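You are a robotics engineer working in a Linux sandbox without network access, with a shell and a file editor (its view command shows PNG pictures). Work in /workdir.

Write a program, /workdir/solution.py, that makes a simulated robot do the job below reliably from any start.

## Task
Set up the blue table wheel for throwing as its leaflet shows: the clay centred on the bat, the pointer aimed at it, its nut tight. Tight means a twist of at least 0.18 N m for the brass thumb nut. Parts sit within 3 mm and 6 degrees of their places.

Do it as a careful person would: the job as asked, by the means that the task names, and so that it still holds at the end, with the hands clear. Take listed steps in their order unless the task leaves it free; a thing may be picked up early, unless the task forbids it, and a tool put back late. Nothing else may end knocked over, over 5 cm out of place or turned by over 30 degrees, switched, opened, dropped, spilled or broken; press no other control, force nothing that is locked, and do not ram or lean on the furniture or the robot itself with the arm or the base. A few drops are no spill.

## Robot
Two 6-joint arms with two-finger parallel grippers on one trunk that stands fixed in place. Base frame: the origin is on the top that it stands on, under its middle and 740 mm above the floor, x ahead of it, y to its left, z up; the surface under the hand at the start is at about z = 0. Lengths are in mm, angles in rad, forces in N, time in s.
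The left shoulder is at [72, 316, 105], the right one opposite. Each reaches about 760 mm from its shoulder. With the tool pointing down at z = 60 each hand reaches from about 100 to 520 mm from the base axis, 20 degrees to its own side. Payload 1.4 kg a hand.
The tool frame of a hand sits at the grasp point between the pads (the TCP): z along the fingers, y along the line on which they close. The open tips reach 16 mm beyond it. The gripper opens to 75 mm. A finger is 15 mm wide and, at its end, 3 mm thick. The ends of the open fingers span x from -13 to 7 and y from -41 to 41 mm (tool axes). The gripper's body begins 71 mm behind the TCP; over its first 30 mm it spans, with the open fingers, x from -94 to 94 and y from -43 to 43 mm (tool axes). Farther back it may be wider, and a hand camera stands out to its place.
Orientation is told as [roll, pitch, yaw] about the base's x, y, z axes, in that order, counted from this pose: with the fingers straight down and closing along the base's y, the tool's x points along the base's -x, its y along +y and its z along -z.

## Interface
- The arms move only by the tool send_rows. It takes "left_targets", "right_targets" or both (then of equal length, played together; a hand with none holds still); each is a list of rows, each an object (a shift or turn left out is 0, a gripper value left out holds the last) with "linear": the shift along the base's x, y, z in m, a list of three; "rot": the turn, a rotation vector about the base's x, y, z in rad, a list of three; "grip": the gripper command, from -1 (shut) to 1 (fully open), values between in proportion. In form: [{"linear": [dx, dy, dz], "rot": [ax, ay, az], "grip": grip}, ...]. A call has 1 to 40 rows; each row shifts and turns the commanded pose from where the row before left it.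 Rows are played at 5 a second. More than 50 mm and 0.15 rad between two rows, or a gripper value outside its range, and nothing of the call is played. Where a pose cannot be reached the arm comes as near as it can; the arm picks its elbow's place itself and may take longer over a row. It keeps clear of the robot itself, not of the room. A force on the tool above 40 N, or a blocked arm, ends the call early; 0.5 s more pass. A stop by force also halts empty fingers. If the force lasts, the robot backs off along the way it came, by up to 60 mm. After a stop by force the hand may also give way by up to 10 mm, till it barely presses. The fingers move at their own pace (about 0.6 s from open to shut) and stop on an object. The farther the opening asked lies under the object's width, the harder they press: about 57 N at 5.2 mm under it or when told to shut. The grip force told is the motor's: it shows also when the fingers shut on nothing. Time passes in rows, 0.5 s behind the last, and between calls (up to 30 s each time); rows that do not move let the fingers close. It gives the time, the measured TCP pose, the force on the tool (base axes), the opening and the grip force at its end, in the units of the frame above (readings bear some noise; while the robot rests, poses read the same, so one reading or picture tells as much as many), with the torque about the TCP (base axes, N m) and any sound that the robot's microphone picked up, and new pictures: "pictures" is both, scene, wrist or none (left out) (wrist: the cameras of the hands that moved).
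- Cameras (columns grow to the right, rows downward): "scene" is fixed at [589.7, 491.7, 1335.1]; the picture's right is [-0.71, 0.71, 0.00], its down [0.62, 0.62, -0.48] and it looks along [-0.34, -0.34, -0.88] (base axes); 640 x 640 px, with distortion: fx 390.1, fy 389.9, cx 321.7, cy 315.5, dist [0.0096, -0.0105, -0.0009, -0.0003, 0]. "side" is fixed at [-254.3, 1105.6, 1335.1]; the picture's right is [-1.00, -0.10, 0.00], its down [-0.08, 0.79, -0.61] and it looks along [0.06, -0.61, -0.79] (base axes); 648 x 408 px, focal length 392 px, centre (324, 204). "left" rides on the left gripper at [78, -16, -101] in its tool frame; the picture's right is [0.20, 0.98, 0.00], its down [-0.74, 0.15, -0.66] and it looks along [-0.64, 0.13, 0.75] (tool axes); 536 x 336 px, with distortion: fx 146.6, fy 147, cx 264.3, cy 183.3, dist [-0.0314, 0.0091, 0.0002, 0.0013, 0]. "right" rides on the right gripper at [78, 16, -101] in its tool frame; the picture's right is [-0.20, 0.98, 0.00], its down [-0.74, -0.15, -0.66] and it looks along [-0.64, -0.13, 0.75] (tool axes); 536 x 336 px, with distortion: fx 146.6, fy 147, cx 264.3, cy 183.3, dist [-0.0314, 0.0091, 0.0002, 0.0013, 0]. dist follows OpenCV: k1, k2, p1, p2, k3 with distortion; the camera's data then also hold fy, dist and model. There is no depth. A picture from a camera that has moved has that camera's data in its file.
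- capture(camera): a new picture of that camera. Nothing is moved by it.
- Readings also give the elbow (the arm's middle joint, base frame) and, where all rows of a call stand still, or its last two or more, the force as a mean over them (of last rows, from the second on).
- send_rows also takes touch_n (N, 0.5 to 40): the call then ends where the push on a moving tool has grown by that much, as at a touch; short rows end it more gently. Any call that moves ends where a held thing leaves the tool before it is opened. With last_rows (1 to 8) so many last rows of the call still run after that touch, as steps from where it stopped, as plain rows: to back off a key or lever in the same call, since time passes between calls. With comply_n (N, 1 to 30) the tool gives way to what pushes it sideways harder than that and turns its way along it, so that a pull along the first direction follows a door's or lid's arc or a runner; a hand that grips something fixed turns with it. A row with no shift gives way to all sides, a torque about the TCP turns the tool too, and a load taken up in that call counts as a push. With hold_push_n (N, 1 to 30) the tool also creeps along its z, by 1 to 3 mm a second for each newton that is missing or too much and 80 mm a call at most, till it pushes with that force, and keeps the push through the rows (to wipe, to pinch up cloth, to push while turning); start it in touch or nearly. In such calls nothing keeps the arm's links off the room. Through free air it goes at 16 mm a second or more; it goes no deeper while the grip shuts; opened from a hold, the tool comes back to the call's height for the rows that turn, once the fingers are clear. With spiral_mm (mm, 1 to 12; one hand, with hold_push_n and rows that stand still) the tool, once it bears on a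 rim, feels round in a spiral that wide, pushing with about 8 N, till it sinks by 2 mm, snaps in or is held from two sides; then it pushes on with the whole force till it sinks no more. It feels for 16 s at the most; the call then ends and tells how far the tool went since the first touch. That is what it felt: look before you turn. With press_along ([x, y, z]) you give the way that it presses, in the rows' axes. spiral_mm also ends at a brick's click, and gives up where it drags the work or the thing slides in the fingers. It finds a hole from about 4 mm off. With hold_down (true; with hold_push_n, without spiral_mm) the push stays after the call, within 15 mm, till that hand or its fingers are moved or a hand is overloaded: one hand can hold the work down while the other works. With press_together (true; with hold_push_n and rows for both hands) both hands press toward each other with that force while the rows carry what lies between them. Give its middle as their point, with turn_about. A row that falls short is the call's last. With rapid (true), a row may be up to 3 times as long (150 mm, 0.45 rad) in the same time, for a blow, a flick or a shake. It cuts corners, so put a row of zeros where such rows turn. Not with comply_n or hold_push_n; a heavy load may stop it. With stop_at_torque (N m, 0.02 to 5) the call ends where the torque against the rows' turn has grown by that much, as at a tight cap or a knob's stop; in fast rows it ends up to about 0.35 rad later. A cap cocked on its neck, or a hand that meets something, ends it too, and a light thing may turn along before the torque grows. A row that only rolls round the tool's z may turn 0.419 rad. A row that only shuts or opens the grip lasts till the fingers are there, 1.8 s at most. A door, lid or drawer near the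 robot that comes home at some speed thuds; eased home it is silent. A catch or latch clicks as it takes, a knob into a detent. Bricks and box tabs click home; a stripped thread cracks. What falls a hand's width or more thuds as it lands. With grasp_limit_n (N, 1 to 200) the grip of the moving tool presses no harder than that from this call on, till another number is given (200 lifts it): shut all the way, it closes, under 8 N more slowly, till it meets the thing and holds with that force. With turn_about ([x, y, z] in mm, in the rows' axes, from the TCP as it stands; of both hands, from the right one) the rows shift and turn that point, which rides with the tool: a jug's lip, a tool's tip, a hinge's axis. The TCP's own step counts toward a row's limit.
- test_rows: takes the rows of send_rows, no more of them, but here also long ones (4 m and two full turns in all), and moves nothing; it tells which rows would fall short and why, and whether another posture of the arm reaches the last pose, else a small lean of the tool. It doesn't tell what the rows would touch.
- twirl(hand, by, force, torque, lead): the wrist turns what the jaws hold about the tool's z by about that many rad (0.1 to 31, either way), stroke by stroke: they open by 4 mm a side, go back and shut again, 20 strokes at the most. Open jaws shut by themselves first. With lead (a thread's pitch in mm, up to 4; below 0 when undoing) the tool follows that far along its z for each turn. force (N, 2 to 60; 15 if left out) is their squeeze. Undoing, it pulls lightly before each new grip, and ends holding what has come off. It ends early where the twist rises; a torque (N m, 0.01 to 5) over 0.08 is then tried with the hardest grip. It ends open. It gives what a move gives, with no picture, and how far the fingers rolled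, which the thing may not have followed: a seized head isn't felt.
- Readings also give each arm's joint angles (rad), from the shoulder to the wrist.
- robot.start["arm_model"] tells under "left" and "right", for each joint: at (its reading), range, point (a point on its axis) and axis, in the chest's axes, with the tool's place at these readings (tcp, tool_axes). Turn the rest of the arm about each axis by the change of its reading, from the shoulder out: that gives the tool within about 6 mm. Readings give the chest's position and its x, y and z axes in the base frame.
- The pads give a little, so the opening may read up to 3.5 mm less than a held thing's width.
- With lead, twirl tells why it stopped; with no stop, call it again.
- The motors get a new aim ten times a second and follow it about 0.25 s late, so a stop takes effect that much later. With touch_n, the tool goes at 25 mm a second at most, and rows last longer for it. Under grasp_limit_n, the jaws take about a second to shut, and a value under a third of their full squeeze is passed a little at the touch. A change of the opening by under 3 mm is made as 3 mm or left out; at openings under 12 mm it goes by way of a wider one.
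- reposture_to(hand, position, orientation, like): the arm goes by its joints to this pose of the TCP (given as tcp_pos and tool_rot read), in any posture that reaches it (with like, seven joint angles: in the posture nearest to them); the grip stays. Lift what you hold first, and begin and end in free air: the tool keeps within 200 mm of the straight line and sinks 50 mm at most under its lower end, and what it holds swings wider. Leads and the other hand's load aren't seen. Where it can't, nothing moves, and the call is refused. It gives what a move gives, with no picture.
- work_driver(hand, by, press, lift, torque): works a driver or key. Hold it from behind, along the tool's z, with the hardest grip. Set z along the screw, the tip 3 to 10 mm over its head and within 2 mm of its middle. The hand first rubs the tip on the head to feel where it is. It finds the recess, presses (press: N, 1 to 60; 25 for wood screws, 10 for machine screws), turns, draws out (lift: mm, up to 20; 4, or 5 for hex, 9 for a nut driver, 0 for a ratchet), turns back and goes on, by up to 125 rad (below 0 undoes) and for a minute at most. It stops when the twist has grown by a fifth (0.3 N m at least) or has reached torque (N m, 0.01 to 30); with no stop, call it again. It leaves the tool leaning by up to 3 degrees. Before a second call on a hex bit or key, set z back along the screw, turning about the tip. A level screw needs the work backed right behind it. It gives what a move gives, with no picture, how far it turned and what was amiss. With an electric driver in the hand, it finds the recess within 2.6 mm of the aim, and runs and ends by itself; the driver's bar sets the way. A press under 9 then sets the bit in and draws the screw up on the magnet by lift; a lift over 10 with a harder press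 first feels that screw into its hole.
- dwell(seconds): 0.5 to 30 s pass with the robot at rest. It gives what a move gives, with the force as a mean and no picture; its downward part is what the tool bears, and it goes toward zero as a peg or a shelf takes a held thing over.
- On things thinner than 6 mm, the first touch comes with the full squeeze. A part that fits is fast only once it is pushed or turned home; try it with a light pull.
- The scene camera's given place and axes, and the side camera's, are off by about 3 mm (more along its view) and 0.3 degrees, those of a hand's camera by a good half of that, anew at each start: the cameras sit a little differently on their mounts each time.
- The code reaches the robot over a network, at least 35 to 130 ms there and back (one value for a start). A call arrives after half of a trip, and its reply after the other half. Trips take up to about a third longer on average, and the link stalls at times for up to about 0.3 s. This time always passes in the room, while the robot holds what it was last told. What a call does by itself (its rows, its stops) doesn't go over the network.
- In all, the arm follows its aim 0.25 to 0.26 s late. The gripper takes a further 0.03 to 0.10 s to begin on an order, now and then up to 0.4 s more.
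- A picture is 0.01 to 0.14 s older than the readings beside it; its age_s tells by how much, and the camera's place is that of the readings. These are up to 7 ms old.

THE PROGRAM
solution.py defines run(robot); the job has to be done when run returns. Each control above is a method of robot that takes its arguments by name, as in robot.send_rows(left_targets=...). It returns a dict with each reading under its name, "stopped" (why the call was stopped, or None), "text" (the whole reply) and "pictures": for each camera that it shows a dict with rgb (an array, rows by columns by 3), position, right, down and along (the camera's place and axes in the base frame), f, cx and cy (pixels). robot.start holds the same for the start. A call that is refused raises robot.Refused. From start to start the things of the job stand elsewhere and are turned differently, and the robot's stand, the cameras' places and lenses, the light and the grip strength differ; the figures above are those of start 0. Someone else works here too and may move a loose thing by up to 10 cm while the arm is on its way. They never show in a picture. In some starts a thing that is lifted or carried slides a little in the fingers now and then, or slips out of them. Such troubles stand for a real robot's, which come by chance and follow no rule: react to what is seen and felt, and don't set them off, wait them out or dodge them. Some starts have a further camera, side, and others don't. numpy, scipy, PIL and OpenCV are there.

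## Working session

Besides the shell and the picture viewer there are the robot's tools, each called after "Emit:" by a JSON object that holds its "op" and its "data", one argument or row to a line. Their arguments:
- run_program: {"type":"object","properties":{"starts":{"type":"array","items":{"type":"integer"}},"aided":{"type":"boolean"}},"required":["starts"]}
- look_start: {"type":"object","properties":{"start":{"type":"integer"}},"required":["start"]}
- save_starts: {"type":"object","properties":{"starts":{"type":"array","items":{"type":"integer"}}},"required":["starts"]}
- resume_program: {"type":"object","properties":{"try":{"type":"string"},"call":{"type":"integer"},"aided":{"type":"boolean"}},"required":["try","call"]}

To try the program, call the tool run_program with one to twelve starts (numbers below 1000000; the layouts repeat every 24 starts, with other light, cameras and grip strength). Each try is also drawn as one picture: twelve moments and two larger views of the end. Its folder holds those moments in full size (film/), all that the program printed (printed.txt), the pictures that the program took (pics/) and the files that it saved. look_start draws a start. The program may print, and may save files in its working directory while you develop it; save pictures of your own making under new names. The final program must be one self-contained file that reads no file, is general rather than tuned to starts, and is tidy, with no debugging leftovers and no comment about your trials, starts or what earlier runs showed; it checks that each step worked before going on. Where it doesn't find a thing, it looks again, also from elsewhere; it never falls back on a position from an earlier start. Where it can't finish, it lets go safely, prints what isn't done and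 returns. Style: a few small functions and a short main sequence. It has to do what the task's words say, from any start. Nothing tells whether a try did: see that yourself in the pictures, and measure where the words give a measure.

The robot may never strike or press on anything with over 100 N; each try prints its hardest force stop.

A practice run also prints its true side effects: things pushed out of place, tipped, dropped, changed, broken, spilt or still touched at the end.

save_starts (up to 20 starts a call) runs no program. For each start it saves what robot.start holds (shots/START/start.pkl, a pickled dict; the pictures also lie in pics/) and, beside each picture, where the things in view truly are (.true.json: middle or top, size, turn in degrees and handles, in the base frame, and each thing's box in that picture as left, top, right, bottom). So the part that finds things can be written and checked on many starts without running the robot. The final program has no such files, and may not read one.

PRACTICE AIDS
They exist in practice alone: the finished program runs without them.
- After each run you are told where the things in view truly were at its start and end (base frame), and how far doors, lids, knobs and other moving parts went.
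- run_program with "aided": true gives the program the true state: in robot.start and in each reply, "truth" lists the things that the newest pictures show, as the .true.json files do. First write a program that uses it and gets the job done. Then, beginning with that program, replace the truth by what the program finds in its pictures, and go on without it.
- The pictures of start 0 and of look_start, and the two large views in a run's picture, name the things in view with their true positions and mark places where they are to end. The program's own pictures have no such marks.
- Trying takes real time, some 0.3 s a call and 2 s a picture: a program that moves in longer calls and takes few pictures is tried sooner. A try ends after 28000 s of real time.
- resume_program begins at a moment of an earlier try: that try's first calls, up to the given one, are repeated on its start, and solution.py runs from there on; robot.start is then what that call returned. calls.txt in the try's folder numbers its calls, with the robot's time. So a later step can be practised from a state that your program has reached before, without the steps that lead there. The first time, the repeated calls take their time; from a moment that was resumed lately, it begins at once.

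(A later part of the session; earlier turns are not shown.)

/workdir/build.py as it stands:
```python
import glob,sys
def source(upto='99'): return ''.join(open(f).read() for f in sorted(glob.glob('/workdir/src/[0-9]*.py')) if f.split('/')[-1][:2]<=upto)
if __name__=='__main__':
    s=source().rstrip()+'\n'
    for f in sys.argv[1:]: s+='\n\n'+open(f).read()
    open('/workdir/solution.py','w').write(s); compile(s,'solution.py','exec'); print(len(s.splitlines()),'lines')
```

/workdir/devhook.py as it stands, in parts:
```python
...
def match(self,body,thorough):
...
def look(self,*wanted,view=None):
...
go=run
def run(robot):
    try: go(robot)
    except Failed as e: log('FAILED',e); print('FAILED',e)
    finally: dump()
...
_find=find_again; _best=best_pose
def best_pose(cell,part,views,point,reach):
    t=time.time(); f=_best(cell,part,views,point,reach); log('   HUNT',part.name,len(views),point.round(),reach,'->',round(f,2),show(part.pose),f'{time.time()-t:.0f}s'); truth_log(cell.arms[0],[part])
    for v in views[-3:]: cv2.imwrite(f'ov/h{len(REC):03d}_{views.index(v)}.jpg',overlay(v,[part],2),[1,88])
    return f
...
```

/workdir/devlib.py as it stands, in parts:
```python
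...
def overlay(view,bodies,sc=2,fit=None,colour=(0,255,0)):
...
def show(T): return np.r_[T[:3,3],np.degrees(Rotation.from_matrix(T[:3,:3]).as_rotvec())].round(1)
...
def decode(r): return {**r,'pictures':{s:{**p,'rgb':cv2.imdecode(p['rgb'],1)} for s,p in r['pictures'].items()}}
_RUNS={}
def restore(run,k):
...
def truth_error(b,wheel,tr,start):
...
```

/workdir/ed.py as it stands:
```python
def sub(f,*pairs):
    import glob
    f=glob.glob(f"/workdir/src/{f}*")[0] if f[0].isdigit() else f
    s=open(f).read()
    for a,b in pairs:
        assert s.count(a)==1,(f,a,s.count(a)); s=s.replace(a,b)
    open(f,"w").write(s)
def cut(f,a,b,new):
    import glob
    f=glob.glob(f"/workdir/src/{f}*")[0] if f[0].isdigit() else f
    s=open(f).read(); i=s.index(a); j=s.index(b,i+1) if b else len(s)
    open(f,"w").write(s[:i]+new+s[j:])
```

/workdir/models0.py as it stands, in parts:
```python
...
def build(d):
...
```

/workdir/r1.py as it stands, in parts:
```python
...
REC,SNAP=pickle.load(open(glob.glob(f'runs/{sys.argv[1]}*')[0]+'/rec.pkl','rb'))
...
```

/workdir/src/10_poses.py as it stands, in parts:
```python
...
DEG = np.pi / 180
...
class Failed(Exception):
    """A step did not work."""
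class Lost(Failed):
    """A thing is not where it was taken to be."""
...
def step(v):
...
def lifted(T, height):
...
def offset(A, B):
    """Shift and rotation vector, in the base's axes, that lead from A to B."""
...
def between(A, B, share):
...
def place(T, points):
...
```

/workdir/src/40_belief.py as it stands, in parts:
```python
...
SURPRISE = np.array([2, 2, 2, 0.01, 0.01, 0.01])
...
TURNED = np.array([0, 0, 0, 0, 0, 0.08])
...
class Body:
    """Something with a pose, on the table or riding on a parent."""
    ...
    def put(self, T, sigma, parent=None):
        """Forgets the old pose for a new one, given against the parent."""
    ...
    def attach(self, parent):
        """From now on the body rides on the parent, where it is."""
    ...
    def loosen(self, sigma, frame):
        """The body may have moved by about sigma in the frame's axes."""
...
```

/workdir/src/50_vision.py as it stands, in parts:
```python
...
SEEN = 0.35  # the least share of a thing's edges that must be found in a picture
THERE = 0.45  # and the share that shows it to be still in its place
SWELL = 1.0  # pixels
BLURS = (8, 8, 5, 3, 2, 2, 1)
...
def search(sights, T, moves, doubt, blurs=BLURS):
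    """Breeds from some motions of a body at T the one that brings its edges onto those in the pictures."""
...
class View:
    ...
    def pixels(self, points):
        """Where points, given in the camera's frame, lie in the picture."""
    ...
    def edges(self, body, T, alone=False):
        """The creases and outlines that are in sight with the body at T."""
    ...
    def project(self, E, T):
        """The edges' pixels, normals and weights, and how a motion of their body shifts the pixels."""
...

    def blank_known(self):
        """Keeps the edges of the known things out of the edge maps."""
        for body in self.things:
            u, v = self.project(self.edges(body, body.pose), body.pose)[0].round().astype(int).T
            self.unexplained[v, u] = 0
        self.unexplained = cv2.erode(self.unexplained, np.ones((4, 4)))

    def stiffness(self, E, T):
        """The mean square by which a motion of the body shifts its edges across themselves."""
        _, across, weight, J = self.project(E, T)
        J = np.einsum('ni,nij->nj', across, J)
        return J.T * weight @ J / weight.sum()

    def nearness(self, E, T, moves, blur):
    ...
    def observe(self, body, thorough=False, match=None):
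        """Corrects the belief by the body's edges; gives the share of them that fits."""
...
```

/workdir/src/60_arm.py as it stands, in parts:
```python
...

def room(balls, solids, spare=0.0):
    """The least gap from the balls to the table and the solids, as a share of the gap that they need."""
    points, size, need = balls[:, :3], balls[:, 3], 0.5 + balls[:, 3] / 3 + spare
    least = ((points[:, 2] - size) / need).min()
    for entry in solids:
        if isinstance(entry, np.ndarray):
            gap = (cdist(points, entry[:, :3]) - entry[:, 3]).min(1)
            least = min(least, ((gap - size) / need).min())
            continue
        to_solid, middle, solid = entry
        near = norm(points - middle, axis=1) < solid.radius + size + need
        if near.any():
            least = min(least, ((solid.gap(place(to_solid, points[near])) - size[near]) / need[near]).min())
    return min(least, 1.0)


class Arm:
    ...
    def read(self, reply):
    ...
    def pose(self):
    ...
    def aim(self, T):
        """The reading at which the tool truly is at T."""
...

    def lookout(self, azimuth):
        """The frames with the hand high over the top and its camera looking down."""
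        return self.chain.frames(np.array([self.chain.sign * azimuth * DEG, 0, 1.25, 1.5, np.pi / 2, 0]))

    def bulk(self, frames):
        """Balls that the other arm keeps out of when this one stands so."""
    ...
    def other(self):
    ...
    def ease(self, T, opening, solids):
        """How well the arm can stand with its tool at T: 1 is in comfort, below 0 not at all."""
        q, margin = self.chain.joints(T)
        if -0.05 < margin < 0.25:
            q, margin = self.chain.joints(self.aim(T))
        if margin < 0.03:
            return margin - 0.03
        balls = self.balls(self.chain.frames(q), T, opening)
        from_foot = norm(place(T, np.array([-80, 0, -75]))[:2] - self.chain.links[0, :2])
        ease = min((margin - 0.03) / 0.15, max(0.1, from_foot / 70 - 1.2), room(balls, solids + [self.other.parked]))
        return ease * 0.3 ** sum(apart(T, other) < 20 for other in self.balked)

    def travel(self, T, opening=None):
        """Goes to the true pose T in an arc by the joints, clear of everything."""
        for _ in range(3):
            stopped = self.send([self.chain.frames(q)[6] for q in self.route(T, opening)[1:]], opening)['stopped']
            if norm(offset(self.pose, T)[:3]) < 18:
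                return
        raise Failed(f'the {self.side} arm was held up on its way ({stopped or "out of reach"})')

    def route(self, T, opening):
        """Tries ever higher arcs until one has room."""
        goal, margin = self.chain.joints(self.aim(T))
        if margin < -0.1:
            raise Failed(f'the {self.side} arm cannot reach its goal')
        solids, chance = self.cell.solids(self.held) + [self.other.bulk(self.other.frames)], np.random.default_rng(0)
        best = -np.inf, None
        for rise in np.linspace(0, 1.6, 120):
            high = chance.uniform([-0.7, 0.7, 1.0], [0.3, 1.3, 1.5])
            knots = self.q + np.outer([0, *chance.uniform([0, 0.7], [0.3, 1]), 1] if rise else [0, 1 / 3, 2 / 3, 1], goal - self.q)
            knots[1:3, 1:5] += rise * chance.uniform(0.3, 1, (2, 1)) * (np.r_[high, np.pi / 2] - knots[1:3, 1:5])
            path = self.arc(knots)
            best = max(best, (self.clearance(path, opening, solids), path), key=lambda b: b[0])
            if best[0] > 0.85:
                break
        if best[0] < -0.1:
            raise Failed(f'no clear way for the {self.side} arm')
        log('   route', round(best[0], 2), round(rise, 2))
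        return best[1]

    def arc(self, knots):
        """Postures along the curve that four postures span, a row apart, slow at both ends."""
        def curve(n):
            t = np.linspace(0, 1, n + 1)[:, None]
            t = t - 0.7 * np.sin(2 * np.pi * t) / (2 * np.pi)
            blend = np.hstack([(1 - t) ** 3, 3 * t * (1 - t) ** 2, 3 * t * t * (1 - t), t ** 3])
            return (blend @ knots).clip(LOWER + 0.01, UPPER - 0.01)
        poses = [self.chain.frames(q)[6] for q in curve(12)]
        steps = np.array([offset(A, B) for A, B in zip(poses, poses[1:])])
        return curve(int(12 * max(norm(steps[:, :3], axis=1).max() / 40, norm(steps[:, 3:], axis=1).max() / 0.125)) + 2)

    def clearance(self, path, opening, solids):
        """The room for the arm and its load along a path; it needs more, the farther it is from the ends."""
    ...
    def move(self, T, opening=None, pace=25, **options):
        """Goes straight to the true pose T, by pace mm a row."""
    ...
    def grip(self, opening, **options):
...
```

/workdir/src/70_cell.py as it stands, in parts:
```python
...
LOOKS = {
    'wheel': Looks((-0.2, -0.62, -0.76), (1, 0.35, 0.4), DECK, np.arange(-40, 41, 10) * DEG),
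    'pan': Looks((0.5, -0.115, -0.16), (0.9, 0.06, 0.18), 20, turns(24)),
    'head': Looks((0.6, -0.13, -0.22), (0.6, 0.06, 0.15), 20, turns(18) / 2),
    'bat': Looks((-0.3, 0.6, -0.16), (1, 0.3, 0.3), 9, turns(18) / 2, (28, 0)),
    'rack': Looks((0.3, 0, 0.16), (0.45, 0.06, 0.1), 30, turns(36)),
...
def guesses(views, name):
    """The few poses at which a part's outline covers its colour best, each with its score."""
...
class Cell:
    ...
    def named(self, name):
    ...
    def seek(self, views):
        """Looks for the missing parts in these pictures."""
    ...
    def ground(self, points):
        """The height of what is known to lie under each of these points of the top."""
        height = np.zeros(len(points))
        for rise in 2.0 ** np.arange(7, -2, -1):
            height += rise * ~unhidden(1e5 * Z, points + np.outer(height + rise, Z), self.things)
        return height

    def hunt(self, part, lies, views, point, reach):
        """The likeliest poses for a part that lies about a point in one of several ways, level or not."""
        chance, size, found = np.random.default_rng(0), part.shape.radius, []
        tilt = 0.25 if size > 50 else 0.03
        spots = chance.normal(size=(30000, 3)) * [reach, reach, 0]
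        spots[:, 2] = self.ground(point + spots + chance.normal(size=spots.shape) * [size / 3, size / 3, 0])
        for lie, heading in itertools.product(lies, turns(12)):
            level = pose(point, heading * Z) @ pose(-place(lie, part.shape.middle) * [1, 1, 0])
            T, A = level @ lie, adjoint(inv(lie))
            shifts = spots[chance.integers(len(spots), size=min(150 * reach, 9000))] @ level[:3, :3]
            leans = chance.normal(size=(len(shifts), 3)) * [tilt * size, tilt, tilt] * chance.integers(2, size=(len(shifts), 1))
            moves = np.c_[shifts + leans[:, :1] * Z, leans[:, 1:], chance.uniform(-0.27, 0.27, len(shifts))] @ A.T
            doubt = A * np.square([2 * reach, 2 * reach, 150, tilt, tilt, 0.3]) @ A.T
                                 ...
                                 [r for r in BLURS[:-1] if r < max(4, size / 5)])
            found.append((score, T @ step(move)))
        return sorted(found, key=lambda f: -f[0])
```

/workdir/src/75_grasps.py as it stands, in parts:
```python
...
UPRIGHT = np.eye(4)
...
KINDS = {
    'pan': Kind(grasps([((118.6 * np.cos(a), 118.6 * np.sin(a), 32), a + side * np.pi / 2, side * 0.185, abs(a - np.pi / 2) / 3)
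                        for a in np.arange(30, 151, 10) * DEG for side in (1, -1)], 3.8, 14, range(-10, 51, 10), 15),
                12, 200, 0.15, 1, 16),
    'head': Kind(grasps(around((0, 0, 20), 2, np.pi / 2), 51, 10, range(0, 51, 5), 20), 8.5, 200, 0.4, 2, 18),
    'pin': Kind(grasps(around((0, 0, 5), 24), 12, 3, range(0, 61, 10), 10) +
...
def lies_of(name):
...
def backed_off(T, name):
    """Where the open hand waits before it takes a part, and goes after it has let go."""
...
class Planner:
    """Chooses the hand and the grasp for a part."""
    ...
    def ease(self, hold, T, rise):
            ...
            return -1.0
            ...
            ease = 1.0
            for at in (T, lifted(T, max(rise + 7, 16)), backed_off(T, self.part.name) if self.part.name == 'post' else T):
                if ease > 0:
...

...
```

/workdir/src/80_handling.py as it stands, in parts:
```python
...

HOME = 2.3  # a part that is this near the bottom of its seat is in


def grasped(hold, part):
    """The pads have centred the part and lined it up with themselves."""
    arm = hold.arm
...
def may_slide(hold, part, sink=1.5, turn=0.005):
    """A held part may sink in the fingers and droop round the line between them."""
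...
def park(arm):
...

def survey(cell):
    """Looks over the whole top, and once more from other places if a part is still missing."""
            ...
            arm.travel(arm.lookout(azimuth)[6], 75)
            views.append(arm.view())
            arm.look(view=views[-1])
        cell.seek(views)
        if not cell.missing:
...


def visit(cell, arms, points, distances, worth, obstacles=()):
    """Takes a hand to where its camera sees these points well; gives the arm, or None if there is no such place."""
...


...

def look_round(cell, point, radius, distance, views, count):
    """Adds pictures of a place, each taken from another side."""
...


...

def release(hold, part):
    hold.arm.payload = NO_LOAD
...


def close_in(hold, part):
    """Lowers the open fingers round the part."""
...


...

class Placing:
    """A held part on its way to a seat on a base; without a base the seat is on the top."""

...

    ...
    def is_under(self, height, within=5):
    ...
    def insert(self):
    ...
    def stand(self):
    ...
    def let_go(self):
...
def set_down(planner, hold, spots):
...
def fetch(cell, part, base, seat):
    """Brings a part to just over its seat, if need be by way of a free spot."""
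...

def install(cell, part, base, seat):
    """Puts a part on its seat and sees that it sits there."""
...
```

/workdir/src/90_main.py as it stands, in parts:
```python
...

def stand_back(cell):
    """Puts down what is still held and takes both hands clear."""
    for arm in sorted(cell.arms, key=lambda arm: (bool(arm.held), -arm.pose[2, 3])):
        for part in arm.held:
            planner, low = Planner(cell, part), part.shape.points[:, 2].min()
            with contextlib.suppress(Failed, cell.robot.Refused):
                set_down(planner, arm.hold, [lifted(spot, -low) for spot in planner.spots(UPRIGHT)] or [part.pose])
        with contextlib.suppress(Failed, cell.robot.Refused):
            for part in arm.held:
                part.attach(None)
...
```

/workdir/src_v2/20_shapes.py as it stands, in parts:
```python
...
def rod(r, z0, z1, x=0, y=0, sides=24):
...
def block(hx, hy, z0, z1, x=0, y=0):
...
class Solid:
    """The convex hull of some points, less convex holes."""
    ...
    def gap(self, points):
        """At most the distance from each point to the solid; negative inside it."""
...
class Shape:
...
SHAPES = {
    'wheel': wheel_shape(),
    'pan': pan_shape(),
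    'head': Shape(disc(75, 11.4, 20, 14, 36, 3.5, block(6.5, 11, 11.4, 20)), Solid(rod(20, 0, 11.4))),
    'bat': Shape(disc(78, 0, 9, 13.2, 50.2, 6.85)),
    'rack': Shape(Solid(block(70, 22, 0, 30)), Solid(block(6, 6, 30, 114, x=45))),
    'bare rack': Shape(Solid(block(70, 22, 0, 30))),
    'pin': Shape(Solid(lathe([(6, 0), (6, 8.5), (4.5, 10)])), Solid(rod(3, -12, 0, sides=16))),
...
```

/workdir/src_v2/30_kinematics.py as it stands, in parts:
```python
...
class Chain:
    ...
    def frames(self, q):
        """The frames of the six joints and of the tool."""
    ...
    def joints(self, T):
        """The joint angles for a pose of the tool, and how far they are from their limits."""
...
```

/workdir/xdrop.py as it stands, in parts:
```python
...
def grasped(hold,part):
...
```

View /workdir/v/l.png

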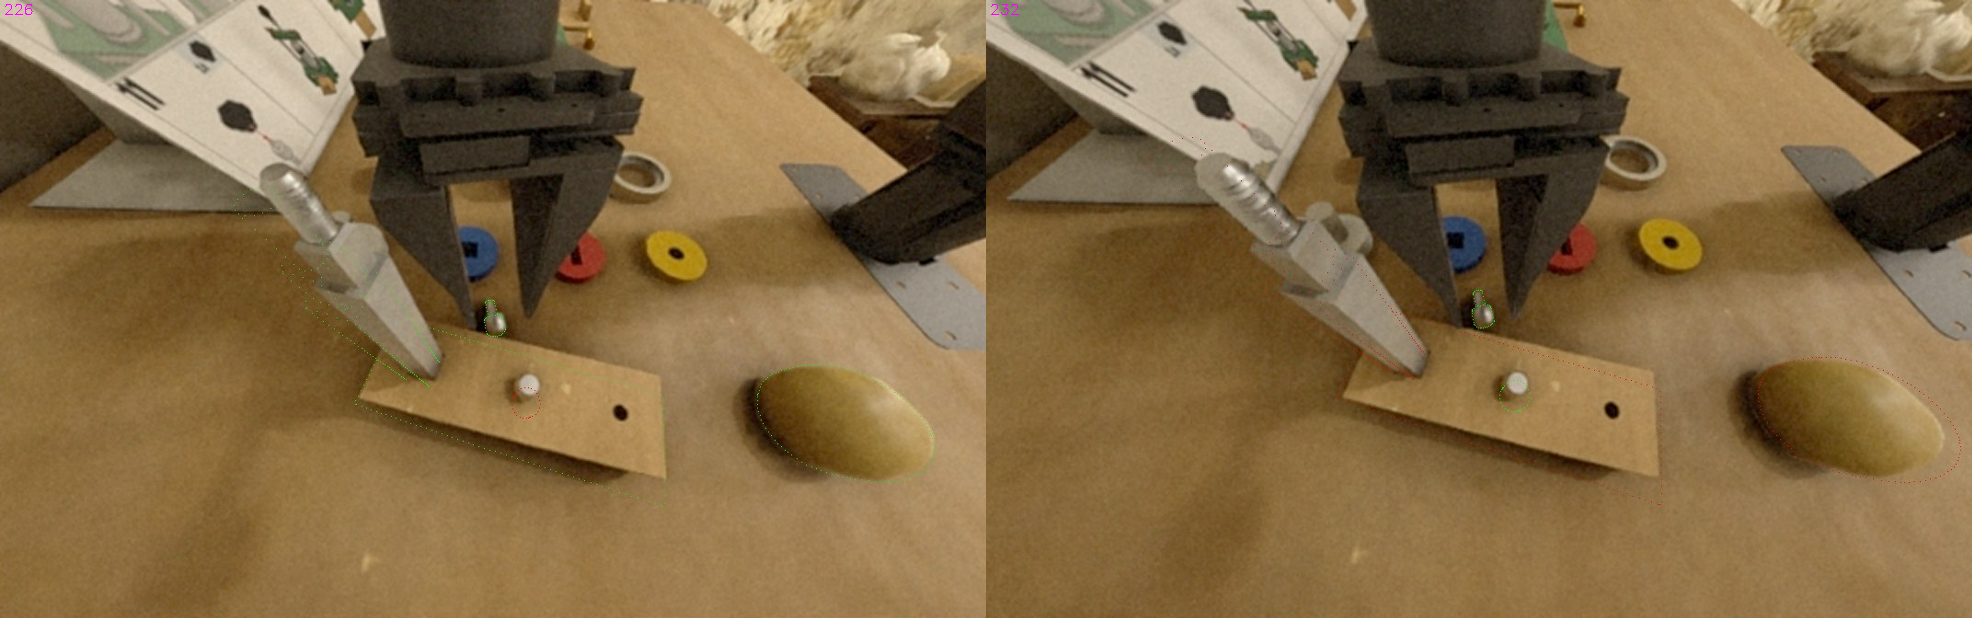

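```bash
cd /workdir && rm -rf src_v3 && cp -r src src_v3 && python - <<'E'
from ed import *
# --- vision: mask the bench
cut('50','    def blank_known(','    def stiffness','''    def blank_known(self):
        """Keeps the known things' edges, and all of those that have none, out of the edge maps."""
        for body in self.things:
            u, v = self.project(self.edges(body, body.pose), body.pose)[0].round().astype(int).T
            self.unexplained[v, u] = 0
            for solid in body.shape.solids * (not len(body.shape.edges)):
                Q = place(inv(self.camera.pose) @ body.pose, solid.edges[:, :3])
                Q = Q[Q[:, 2] > 0.35 * np.abs(Q[:, :2]).max(1)]
                if len(Q):
                    cv2.fillConvexPoly(self.unexplained, cv2.convexHull(np.int32(self.pixels(Q))), 0)
        self.unexplained = cv2.erode(self.unexplained, np.ones((4, 4)))

''')
# --- arm
sub('60',
("np.array([-80, 0, -75]))[:2]","self.camera.T[:3, 3])[:2]"),
("max(0.1, from_foot / 70 - 1.2)","max(0.1, from_foot / 50 - 1.7)"),
("""    def lookout(self, azimuth):
        \"\"\"The frames with the hand high over the top and its camera looking down.\"\"\"
        return self.chain.frames(np.array([self.chain.sign * azimuth * DEG, 0, 1.25, 1.5, np.pi / 2, 0]))""",
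"""    def lookout(self, azimuth, out=0.0):
        \"\"\"The frames with the hand high over the top and its camera looking down.\"\"\"
        return self.chain.frames(np.array([self.chain.sign * azimuth * DEG, out, 1.25 - out, 1.5, np.pi / 2, 0]))"""),
("""                return
        raise Failed(f'the {self.side} arm was held up""","""                return
        self.balked.append(T)
        raise Failed(f'the {self.side} arm was held up"""))
cut('60','    def route(','    def arc(','''    def route(self, T, opening):
        """The lowest arc that has room."""
        solids, best = self.cell.solids(self.held) + [self.other.bulk(self.other.frames)], (-np.inf, None)
        for knots in self.detours(self.aim(T)):
            path = self.arc(knots)
            best = max(best, (self.clearance(path, opening, solids), path), key=lambda b: b[0])
            if best[0] > 0.85:
                break
        if best[0] < -0.1:
            self.balked.append(T)
            raise Failed(f'no clear way for the {self.side} arm')
        log('   route', round(best[0], 2), max(self.chain.frames(q)[6][2, 3] for q in best[1]).round())
        return best[1]

    def detours(self, reading):
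        """Fours of postures that span ever higher ways to a reading: first over both ends, then with the arm drawn in."""
        chance, (goal, _) = np.random.default_rng(0), self.chain.joints(reading)
        for rise in np.linspace(0, 300, 50):
            over = [self.chain.joints(lifted(T, rise * chance.uniform(0.3, 1)))[0] for T in (self.reading, reading)]
            yield np.array([self.q, *over, goal])
        for rise in np.linspace(0.2, 1.6, 100):
            high = np.r_[chance.uniform([-0.7, 0.7, 1.0], [0.3, 1.3, 1.5]), np.pi / 2]
            knots = self.q + np.outer([0, *chance.uniform([0, 0.7], [0.3, 1]), 1], goal - self.q)
            knots[1:3, 1:5] += rise * chance.uniform(0.3, 1, (2, 1)) * (high - knots[1:3, 1:5])
            yield knots

''')
sub('60',("def room(balls, solids, spare=0.0):",'''def least_gap(points, solids):
    return min([points[:, 2].min()] + [solid.gap(place(to_solid, points)).min() for to_solid, _, solid in solids])


def room(balls, solids, spare=0.0):'''))
# --- cell
sub('70',("""        \"\"\"The height of what is known to lie under each of these points of the top.\"\"\"
        height = np.zeros(len(points))""","""        \"\"\"The height of the parts that lie at each of these points of the top.\"\"\"
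        height, parts = np.zeros(len(points)), [thing for thing in self.things if thing.name]"""),
("np.outer(height + rise, Z), self.things)\n        return height\n","""np.outer(height + rise, Z), parts)
        return height

    def bears(self, part, T, within):
        \"\"\"Whether the part could lie at T: on the top or on another part, and inside nothing.\"\"\"
        points, fixed = place(T, part.shape.points), [thing for thing in self.things if not thing.name]
        return least_gap(points, self.solids()) > -within and least_gap(points, self.solids(fixed)) < within

    def levelled(self, part, T, lie):
        \"\"\"The pose near T at which the part lies level so.\"\"\"
        middle, (x, y, _) = place(T, part.shape.middle), (T @ inv(lie))[:3, 0]
        T = pose(middle * [1, 1, 0], np.arctan2(y, x) * Z) @ pose(-place(lie, part.shape.middle) * [1, 1, 0]) @ lie
        points = place(T, part.shape.points)
        return lifted(T, np.percentile(self.ground(points * [1, 1, 0]), 85))
"""),
("found.append((score, T @ step(move)))\n        return sorted(found, key=lambda f: -f[0])",
 "found.append((score, T @ step(move), lie))\n        return [(T, lie) for _, T, lie in sorted(found, key=lambda f: -f[0]) if self.bears(part, T, 12)]"))
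sub('75',("""            for at in (T, lifted(T, max(rise + 7, 16)), backed_off(T, self.part.name) if self.part.name == 'post' else T):""",
"""            for at in (T, lifted(T, max(rise + 7, 16)), backed_off(T, self.part.name)):"""))
cut('80','def survey(','def visit(','''def overview(cell, places):
    """Pictures of the whole top from above."""
    views = []
    for side, azimuth, out in places:
        arm = cell.arms[side == 'right']
        if arm.other.q[0] > 0.3 or arm.other.q[1] > 0.3:
            park(arm.other)
        arm.travel(arm.lookout(azimuth, out)[6], 75)
        views.append(arm.view())
        arm.look(view=views[-1])
    return views


def survey(cell):
    """Looks over the whole top, and once more from other places if a part is still missing."""
    for places in OVERVIEWS:
        cell.seek(overview(cell, places))
        if not cell.missing:
            return
    raise Failed('not found: ' + ', '.join(part.name for part in cell.missing))


''')
sub('80',("HOME = 2.3  # a part that is this near the bottom of its seat is in\n","""HOME = 2.3  # a part that is this near the bottom of its seat is in
# Where the hands look from: the side, the arm's heading in degrees and how far it leans out.
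OVERVIEWS = [[('left', 30, 0), ('left', 0, 0.5), ('left', -5, 0), ('left', -50, 0), ('right', 45, 0), ('right', 10, 0.1)],
             [('right', -10, 0), ('right', 25, 0.5), ('right', -25, 0), ('left', -28, 0), ('left', 30, 0.5), ('left', 50, 0)]]
"""),
("""            views.append(arm.view())
            arm.look(view=views[-1])
            views[-1].blank_known()""","""            views.append(arm.view())
            arm.look(*loose_round(cell, point), view=views[-1])
            views[-1].blank_known()"""),
("def look_round(","""def loose_round(cell, point):
    return [thing for thing in cell.things if thing.name in LOOKS and thing.name != 'wheel' and not thing.parent
            and norm(place(thing.pose, thing.shape.middle) - point) < 100 + thing.shape.radius]


def look_round("""))
cut('80','def best_pose(','def release(','''def weigh(part, views, T, sigma):
    """Puts the part at T and corrects it by the pictures; gives how much of its edges is found, and how much is in sight."""
    part.put(T, 1e-3 * np.ones(6))
    part.loosen(sigma, pose(place(T, part.shape.middle)))
    for view in views[::-1]:
        view.observe(part, True)
    matches = [view.match(part, False) for view in views]
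    return sum(match.support for match in matches), sum(match.support / (match.fit + 0.01) + 1 for match in matches)


def best_pose(cell, part, views, point, reach):
    """Puts the part at the pose about a point that the pictures bear out best; gives the share of its edges that fits."""
    belief, best = cell.belief, (0, 0, None)
    mean, cov = belief.mean, belief.cov
    for T, lie in cell.hunt(part, lies_of(part.name), views, point, reach)[:5]:
        for at, sigma, bonus in ((cell.levelled(part, T, lie), [3, 3, 0.4, 0.004, 0.004, 0.1], 0.06), (T, [3, 3, 3, 0.06, 0.06, 0.1], 0)):
            belief.mean, belief.cov = mean.copy(), cov.copy()
            found, shown = weigh(part, views, at, sigma)
            log('      try', show(part.pose), round(found), round(found / shown, 2), cell.bears(part, part.pose, 5))
            if cell.bears(part, part.pose, 5):
                best = max(best, (found + (bonus - SEEN) * shown, found / shown, (at, sigma)), key=lambda b: b[0])
    belief.mean, belief.cov = mean, cov
    if best[2]:
        weigh(part, views, *best[2])
    return best[1]


def likely_places(cell, part):
    """Where the thing was last, then where its colour shows, then farther off; each with how widely to search."""
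    last = place(part.pose, part.shape.middle) * [1, 1, 0]
    yield from [(last, 50), (last, 110)]
    for places in OVERVIEWS * (part.name in LOOKS):
        yield from [(place(T, part.shape.middle) * [1, 1, 0], 25) for T, _ in guesses(overview(cell, places), part.name)]
    yield from [(last + 180 * way, 90) for way in (Y, -Y, -X, X)]


def find_again(cell, part):
    """Looks for a thing that is not where it was, and makes sure of it from near."""
    away = [thing for thing in cell.things if part in (thing, thing.parent)]
    cell.things[:] = [thing for thing in cell.things if thing not in away]
    for thing in loose_round(cell, part.pose[:3, 3]):
        thing.loosen([3, 3, 0, 0, 0, 0.04], thing.pose)
    for point, reach in likely_places(cell, part):
        views, before = [], (cell.belief.mean.copy(), cell.belief.cov.copy())
        look_round(cell, point, reach, 100 + 1.5 * reach, views, 3)
        if views and best_pose(cell, part, views, point, reach) > SEEN:
            point = place(part.pose, part.shape.middle) * [1, 1, 0]
            look_round(cell, point, part.shape.radius / 2, 50 + part.shape.radius, views, 2)
            if best_pose(cell, part, views, point, 8) > THERE:
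                cell.things += away
                return
        cell.belief.mean, cell.belief.cov = before
    raise Failed(f'the {part.name} is lost')


''')
E
cat > h1.py <<'E'
import build,sys,re; exec(build.source('90')); exec(open('devlib.py').read())
V='-v' in sys.argv
def log(*a):
    if V: print(*a)
def hunts(run):
    import glob
    ks=[]; fresh=False
    for l in open(glob.glob(f'runs/{run}*')[0]+'/log.txt'):
        if l.startswith('NOTE'): ks=[]; fresh='slipped' in l or 'where' in l or 'reached' in l
        if l.startswith(('PLAN','STEP')): ks=[]
        m=re.match(r'\s+look(\d+)',l)
        if m: ks.append(int(m[1]))
        m=re.match(r'\s+HUNT (\w+) (\d+) \[([^\]]*)\] (\d+)',l)
        if m: yield m[1],ks[-int(m[2]):],np.array(m[3].split(),float),int(m[4])
def setup(run,name,ks):
    cell,arm,view,_=restore(run,ks[-1]); REC,SNAP=_RUNS[run]; views=[]; mean,cov=cell.belief.mean.copy(),cell.belief.cov.copy(); truth=[]
    for k in ks:
        r=decode(REC[k][2]); truth+=r.get('truth',[])
        for a in cell.arms: a.read(r)
        a=cell.arms[SNAP[k]['side']=='right']; cell.belief.mean,cell.belief.cov=mean.copy(),cov.copy(); views.append(a.view(r['pictures'][a.side])); views[-1].blank_known()
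    return cell,Body(cell.belief,np.eye(4),np.ones(6),None,SHAPES['bare rack' if name=='rack' else name],name),views,truth
if __name__=='__main__':
    run=sys.argv[1]; pick=[int(a) for a in sys.argv[2:] if a.isdigit()]
    for i,(name,ks,point,reach) in enumerate(hunts(run)):
        if pick and i not in pick: continue
        cell,part,views,truth=setup(run,name,ks); t=time.time(); f=best_pose(cell,part,views,point,reach)
        print(i,name,len(ks),point,reach,round(f,2),show(part.pose),truth_error(part,cell.named('wheel')[0],truth,int(run.split('start')[1])),f'{time.time()-t:.0f}s',flush=True)
        if V: cv2.imwrite('v/l.png',np.hstack([np.vstack([overlay(v,[part],1),np.uint8(v.image[:,:,::-1]*v.unexplained[:,:,None])]) for v in views[-3:]]))
E
python build.py devhook.py; (for s in 60 62; do timeout 570 python h1.py 031_start$s; done > h1a.out 2>&1 &) ; for s in 61 63; do timeout 280 python h1.py 031_start$s; done; cat h1a.out
```

```text
1824 lines
0 pan 3 [334. 128.   0.] 50 0.37 [342.3 119.  117.9   0.5   2.   10.6] [172.7  -8.7  94.2   2.   24. ] 15s
1 pan 5 [497.  76.   0.] 8 0 [0. 0. 0. 0. 0. 0.] [-158.1 -128.7  -24.6    0.1   24. ] 5s
2 pan 3 [537.  87.   0.] 50 0 [0. 0. 0. 0. 0. 0.] [-158.  -128.9  -24.5    0.1   24. ] 8s
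3 pan 5 [667. 100.   0.] 8 0 [0. 0. 0. 0. 0. 0.] [-158.  -128.8  -24.5    0.1   24. ] 5s
4 pan 3 [459. 460.   0.] 50 0.75 [400.4 436.9  -0.3   0.1   0.3 -11.8] [-5.4 -0.2 -1.2  0.3  0. ] 11s
5 pan 5 [413. 496.   0.] 8 0.78 [399.5 438.7  -0.6   0.2   0.4 -12.2] [-5.7  1.9 -1.5  0.4  0. ] 16s
6 head 3 [ 261. -115.    0.] 50 0.93 [ 260.  -114.8   -0.2    0.     0.1   -0.2] [-1.3 -0.5 -0.3  0.2  0. ] 10s
7 head 5 [ 260. -114.    0.] 8 0.94 [ 261.5 -114.6   -0.4   -0.     0.    -0.3] [ 0.4 -0.5 -0.8  0.1  0. ] 10s
8 pin 3 [413. -25.   0.] 50 0.65 [ 407.6 -125.9    6.1 -116.2   20.9  116.2] [ 0.7 -2.3  0.  90.1 90. ] 14s
9 pin 5 [ 408. -125.    0.] 8 0.67 [ 406.2 -124.3    5.7 -115.4   22.1  115.4] [-0.5 -0.8 -0.3 90.1 90. ] 12s
10 pin 3 [ 407. -247.    0.] 50 0.51 [ 407.7 -261.2   35.9  -14.8   89.1   14.8] [ 6.   1.4 -4.7 90.   0. ] 13s
11 pin 5 [ 493. -375.    0.] 8 0 [ 479.3 -350.1    1.9    0.3    0.1  -52.5] [ 79.  -86.8 -39.5   0.2   0. ] 8s
12 bat 3 [387. -84.   0.] 50 0.82 [415.2 -91.7  20.4 -23.7  -0.1 177.2] [ 0.1 -2.6 -0.3 15.3 15. ] 15s
13 bat 5 [414. -91.   0.] 8 0.81 [414.  -89.2  18.4   0.5 -15.1  -1.3] [-1.1  0.  -2.2 15.1 15. ] 18s
14 post 3 [ 431. -246.    0.] 50 0.3 [ 496.1 -209.5   35.5  110.    30.2 -110. ] [  6.    2.2 -36.2  90.    0. ] 16s
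15 post 5 [ 433. -247.    0.] 8 0 [ 378.7 -292.2   -1.7    0.1   92.1   26.7] [ 12.2 -26.  -74.5  91.    0. ] 9s
16 pointer 3 [528. -38.   0.] 50 0.48 [ 687.5 -106.    11.     1.6  126.5  126.5] [  86.8 -357.8    3.2   90.1    0. ] 36s
17 pointer 5 [672. -29.   0.] 8 0 [651.7 -45.5 139.7  26.2 -86.8  -6. ] [  90.9 -322.6  173.3   90.6    0. ] 22s
18 nut 3 [ 619. -138.    0.] 50 0.78 [ 632.9 -189.9   -0.2    0.    -0.   -93.9] [ 1.2 -2.4  0.3  0.1  0. ] 15s
19 nut 5 [ 632. -188.    0.] 8 0.76 [ 630.6 -186.6   -0.2    0.    -0.1 -175.7] [-1.1  0.9  0.2  0.2  0. ] 12s
0 pan 3 [336. 605.   0.] 50 0.87 [335.6 565.3  -0.2   0.1  -0.    6.7] [-0.5  2.4 -0.6  0.1  0. ] 10s
1 pan 5 [329. 627.   0.] 8 0.87 [335.3 563.2  -0.1  -0.2   0.    6.8] [-0.9  0.3 -0.7  0.3  0. ] 9s
2 pan 3 [387. 505.   0.] 50 0.5 [ 415.5  737.1   -0.2   -0.1   -0.  -167.2] [  7.8  13.   -0.7   0.2 180. ] 12s
3 pan 5 [504. 473.   0.] 8 0 [0. 0. 0. 0. 0. 0.] [-325.4 -368.9  -65.     0.1    0. ] 4s
4 pan 3 [538. 451.   0.] 50 0.35 [ 482.3  598.3   65.5    0.3   -0.  -124.9] [113.  -97.5  64.9   0.1 180. ] 12s
5 pan 5 [727. 394.   0.] 8 0 [0. 0. 0. 0. 0. 0.] [-323.6 -368.8  -64.1    0.2    0. ] 4s
6 head 3 [316. 192.   0.] 50 0.96 [ 318.4  190.9   -0.1   -0.1   -0.  -178.7] [-2.3  0.2  0.6  0.3  0. ] 8s
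7 head 5 [319. 190.   0.] 8 0.96 [ 318.4  189.5   -0.    -0.    -0.3 -178.6] [-2.4 -1.   0.7  0.3  0. ] 7s
8 head 3 [366. 252.   0.] 50 0 [0. 0. 0. 0. 0. 0.] [-354.4 -295.6  -55.2    0.2   65. ] 5s
9 head 5 [458. 296.   0.] 8 0 [0. 0. 0. 0. 0. 0.] [-354.4 -295.5  -55.4    0.2   65. ] 4s
10 head 3 [460. 300.   0.] 50 0.36 [406.3 399.5 115.7  -1.2   8.2 138.8] [ 45.9 111.6  58.7   6.5  65. ] 11s
11 head 5 [635. 331.   0.] 8 0 [0. 0. 0. 0. 0. 0.] [-354.4 -295.6  -55.5    0.2   65. ] 4s
0 pan 3 [381. 452.   0.] 50 0.85 [381.6 391.   -0.1   0.1   0.   -1.1] [-0.4  2.4 -0.9  0.1  0. ] 14s
1 pan 5 [384. 451.   0.] 8 0.83 [379.7 392.3  -0.   -0.5  -0.4  -0.7] [ 3.1 -0.2 -1.4  0.6  0. ] 17s
2 pan 3 [484. 352.   0.] 50 0.85 [473.4 376.   11.3  -2.7  -4.8 -27.1] [ 1.8  3.3 -0.2  5.4  6. ] 13s
3 pan 5 [499. 430.   0.] 8 0.85 [470.5 373.3  11.6  -3.   -4.5 -27.1] [-1.5  1.4 -0.4  5.4  6. ] 13s
4 head 3 [366.  75.   0.] 50 0.92 [342.   -8.2   0.5   0.    0.    3.4] [ 0.6 -0.5  0.5  0.1  0. ] 11s
5 head 5 [341.  -9.   0.] 8 0.94 [341.1  -6.7  -0.2   0.2  -0.1   3.2] [ 0.1  1.  -0.3  0.1  0. ] 9s
6 pin 3 [ 343. -139.    0.] 50 0.65 [ 391.3 -221.1    5.9   56.6   76.5  -56.5] [-3.9  2.3  0.8 89.9 90. ] 13s
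7 pin 5 [ 397. -221.   -0.] 8 0.64 [ 392.5 -220.4    6.   -79.7   61.8   79.8] [-1.3  1.1  0.8 90.1 90. ] 10s
8 pin 3 [ 392. -221.    0.] 50 0.59 [ 390.2 -221.8    6.    71.8   67.6  -71.8] [-3.7  1.6  0.9 89.8 90. ] 14s
9 pin 5 [ 415. -270.    0.] 8 0.64 [ 392.1 -221.9    6.3  -81.    60.9   81. ] [-2.   0.   1.2 90.2 90. ] 11s
10 pin 3 [450. 161.   0.] 50 0.49 [376.2 147.2  75.6  72.8  66.9 -72.8] [-89.5 118.9  32.5  89.8  90. ] 13s
11 pin 5 [627. 158.   0.] 8 0 [633.7 154.7   2.6  -0.5  -0.2 179.1] [167.5 124.7 -41.6   0.3  90. ] 4s
12 bat 3 [381. 230.   0.] 50 0.85 [379.2 230.9 115.7   0.2  -0.2   0.5] [-2.4  1.6  0.9  0.2  0. ] 17s
13 bat 5 [507. 269.   0.] 8 0.31 [500.1 267.6 114.1  -0.    0.   29.1] [118.3  38.5  -0.9   0.2   0. ] 9s
14 bat 3 [547. 267.   0.] 50 0 [442.4 302.7 132.2 -22.5   5.    5.5] [63.2 74.7 16.8 23.2  0. ] 9s
15 bat 5 [611. 307.  -0.] 8 0 [0. 0. 0. 0. 0. 0.] [-380.6 -228.7 -113.8    0.2    0. ] 4s
0 pan 3 [394. 284.   0.] 50 0 [379.5 317.2  98.3  -3.1  22.8  92.1] [ -21.1 -127.5  111.2   20.7    0. ] 11s
1 pan 5 [571. 254.   0.] 8 0 [0. 0. 0. 0. 0. 0.] [-346.  -385.8    1.2    0.3    0. ] 5s
2 pan 3 [606. 285.   0.] 50 0 [ 481.4  433.9   40.3   -7.4  -23.1 -165.6] [150.4 -61.8  55.2  16.5   0. ] 11s
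3 pan 5 [722. 303.   0.] 8 0 [0. 0. 0. 0. 0. 0.] [-344.8 -384.5    1.7    0.4    0. ] 5s
4 pan 3 [486. 507.   0.] 50 0.69 [448.9 500.2   2.7  -1.9  -1.5 -12.2] [-2.2  5.8 -4.8  2.2  5. ] 15s
5 pan 5 [464. 557.   0.] 8 0.64 [451.7 499.4   2.9  -2.2  -1.9 -11.8] [ 1.1  4.9 -4.9  2.7  5. ] 12s
6 head 3 [394. 191.   0.] 50 0 [0. 0. 0. 0. 0. 0.] [-349.9   14.     1.7    0.4  180. ] 9s
7 head 5 [533. 155.   0.] 8 0 [0. 0. 0. 0. 0. 0.] [-350.    14.     1.6    0.4  180. ] 7s
8 head 3 [555. 158.   0.] 50 0.33 [ 441.3  220.    74.2   -0.     0.  -172.3] [ 91.8 235.7  73.7   0.4 180. ] 14s
9 head 5 [618. 176.   0.] 8 0 [0. 0. 0. 0. 0. 0.] [-348.9   14.     1.6    0.3  180. ] 5s
```

```bash
cd /workdir && python - <<'E'
from ed import *
sub('20',("'bare rack': Shape(Solid(block(70, 22, 0, 30))),",
"'bare rack': Shape(Solid(block(70, 22, 0, 30), block(6.5, 6.5, 4, 30, x=45), *[rod(3.5, 10, 30, x, sides=12) for x in (-50, -5)])),"))
cut('80','def close_in(','class Placing','''def close_in(hold, part, share):
    """Takes the open fingers down to the part, but for a share of the way."""
    arm = hold.arm
    for _ in range(2):
        T = part.pose @ hold.grasp.askew
        goal = between(T, backed_off(T, part.name), share)
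        arm.reach(goal, 1.5 if share else 0.7, pace=6, touch_n=10)
        if norm(offset(arm.pose, goal)[:3]) < 4:
            return
    arm.balked.append(T)
    release(hold, part)
    raise Lost(part, 'cannot be reached so')


def take(hold, part):
    """Picks the part up and draws it clear of where it lay."""
    arm, kind = hold.arm, KINDS[part.name]
    rack = [part.parent] if part.parent in arm.cell.named('rack') else []
    park(arm.other)
    arm.travel(backed_off(part.pose @ hold.grasp.askew, part.name), hold.opening)
    part.loosen(TURNED * (not rack), pose(part.pose[:3, 3]))
    for share in (1, 0.55, 0):
        if max(fit for body, fit in arm.look(*rack, part).items() if body in (*rack, part)) < THERE and share:
            raise Lost((*rack, part)[0], 'is not where it was')
        close_in(hold, part, share)
    arm.look(part)
    arm.grip(0, grasp_limit_n=kind.force)
    if abs(arm.opening - hold.grasp.width) > 6 or arm.opening < 2:
        release(hold, part)
        raise Lost(part, 'was missed by the fingers')
    grasped(hold, part)
    arm.move(lifted(arm.pose, kind.sink + 6), pace=6)
    arm.move(lifted(arm.pose, 15))
    may_slide(hold, part)
    arm.look(part)


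''')
cut('80','def install(',None,'''def put_away(arm):
    """Puts down what the hand holds, at a free spot if it can."""
    for part in arm.held:
        planner, low = Planner(arm.cell, part), part.shape.points[:, 2].min()
        spots = list(planner.spots(*[lie for lie in planner.kind.waits[:1] if low >= 0 or lie is not UPRIGHT]))
        with contextlib.suppress(Failed):
            set_down(planner, arm.hold, spots or [part.pose])
    for part in arm.held:
        part.attach(None)
        arm.move(lifted(arm.pose, -part.pose[2, 3]), pace=4, touch_n=5)
        part.put(arm.pose @ inv(arm.hold.grasp.tool), SURPRISE)
        release(arm.hold, part)


def install(cell, part, base, seat):
    """Puts a part on its seat and sees that it sits there."""
    for _ in range(8):
        try:
            placing = fetch(cell, part, base, seat)
            if placing.rim:
                placing.insert()
            else:
                placing.stand()
            placing.let_go()
            if placing.is_under(HOME + 0.7, 5 if placing.rim else 1.6):
                return
            log('NOTE off its seat')
        except Lost as lost:
            log('NOTE', lost)
            if part.held:
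                hold = part.parent.hold
                part.attach(None)
                release(hold, part)
            find_again(cell, lost.thing)
        except Failed as trouble:
            log('NOTE', trouble)
            for arm in cell.arms:
                put_away(arm)
            find_again(cell, part.parent if part.parent in cell.named('rack') else part)
    raise Failed(f'the {part.name} does not stay in its place')


''')
sub('80',("""        planner, low = Planner(arm.cell, part), part.shape.points[:, 2].min()
        spots = list(planner.spots(*[lie for lie in planner.kind.waits[:1] if low >= 0 or lie is not UPRIGHT]))
        with contextlib.suppress(Failed):
            set_down(planner, arm.hold, spots or [part.pose])""","""        planner = Planner(arm.cell, part)
        with contextlib.suppress(Failed):
            set_down(planner, arm.hold, list(planner.spots(*planner.kind.waits)) or [part.pose])"""),
("if best_pose(cell, part, views, point, 8) > THERE:","if best_pose(cell, part, views, point, 8) > FOUND:"))
sub('50',("THERE = 0.45  # and the share that shows it to be still in its place\n","THERE = 0.45  # the share that shows it to be still in its place\nFOUND = 0.52  # and to be in a new one\n"))
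cut('90','def stand_back(','def run(','''def stand_back(cell):
    """Puts down what is still held and takes both hands clear."""
    for arm in sorted(cell.arms, key=lambda arm: (bool(arm.held), -arm.pose[2, 3])):
        with contextlib.suppress(Failed, cell.robot.Refused):
            put_away(arm)
            park(arm)


''')
E
sed -n '/^def fetch/,/^def put_away/p' src/80*; python build.py devhook.py xdrop.py; timeout 200 python h1.py 031_start61 14 15
```

```text
def fetch(cell, part, base, seat):
    """Brings a part to just over its seat, if need be by way of a free spot."""
    for _ in range(5):
        planner = Planner(cell, part)
        merit, hold, spot = planner.plan(part.pose, like(base.pose @ seat, part.name))
        if hold is None:
            break
        log('PLAN', part.name, hold.arm.side, round(merit, 2), spot is not None, show(hold.grasp.tool))
        take(hold, part)
        if spot is None:
            return carry(planner, hold, base, [seat])
        set_down(planner, hold, [spot])
    raise Failed(f'neither hand can take the {part.name} to its place')


def put_away(arm):
1860 lines
14 post 3 [ 431. -246.    0.] 50 0.75 [ 434.1 -244.1    3.6    0.8    0.3 -147.2] [ 1.7  1.9 -0.1  0.6  0. ] 13s
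15 post 5 [ 433. -247.    0.] 8 0.71 [ 433.2 -246.1    2.7   -0.1   -0.7  109.3] [ 0.9 -0.3 -1.   0.5  0. ] 12s
```

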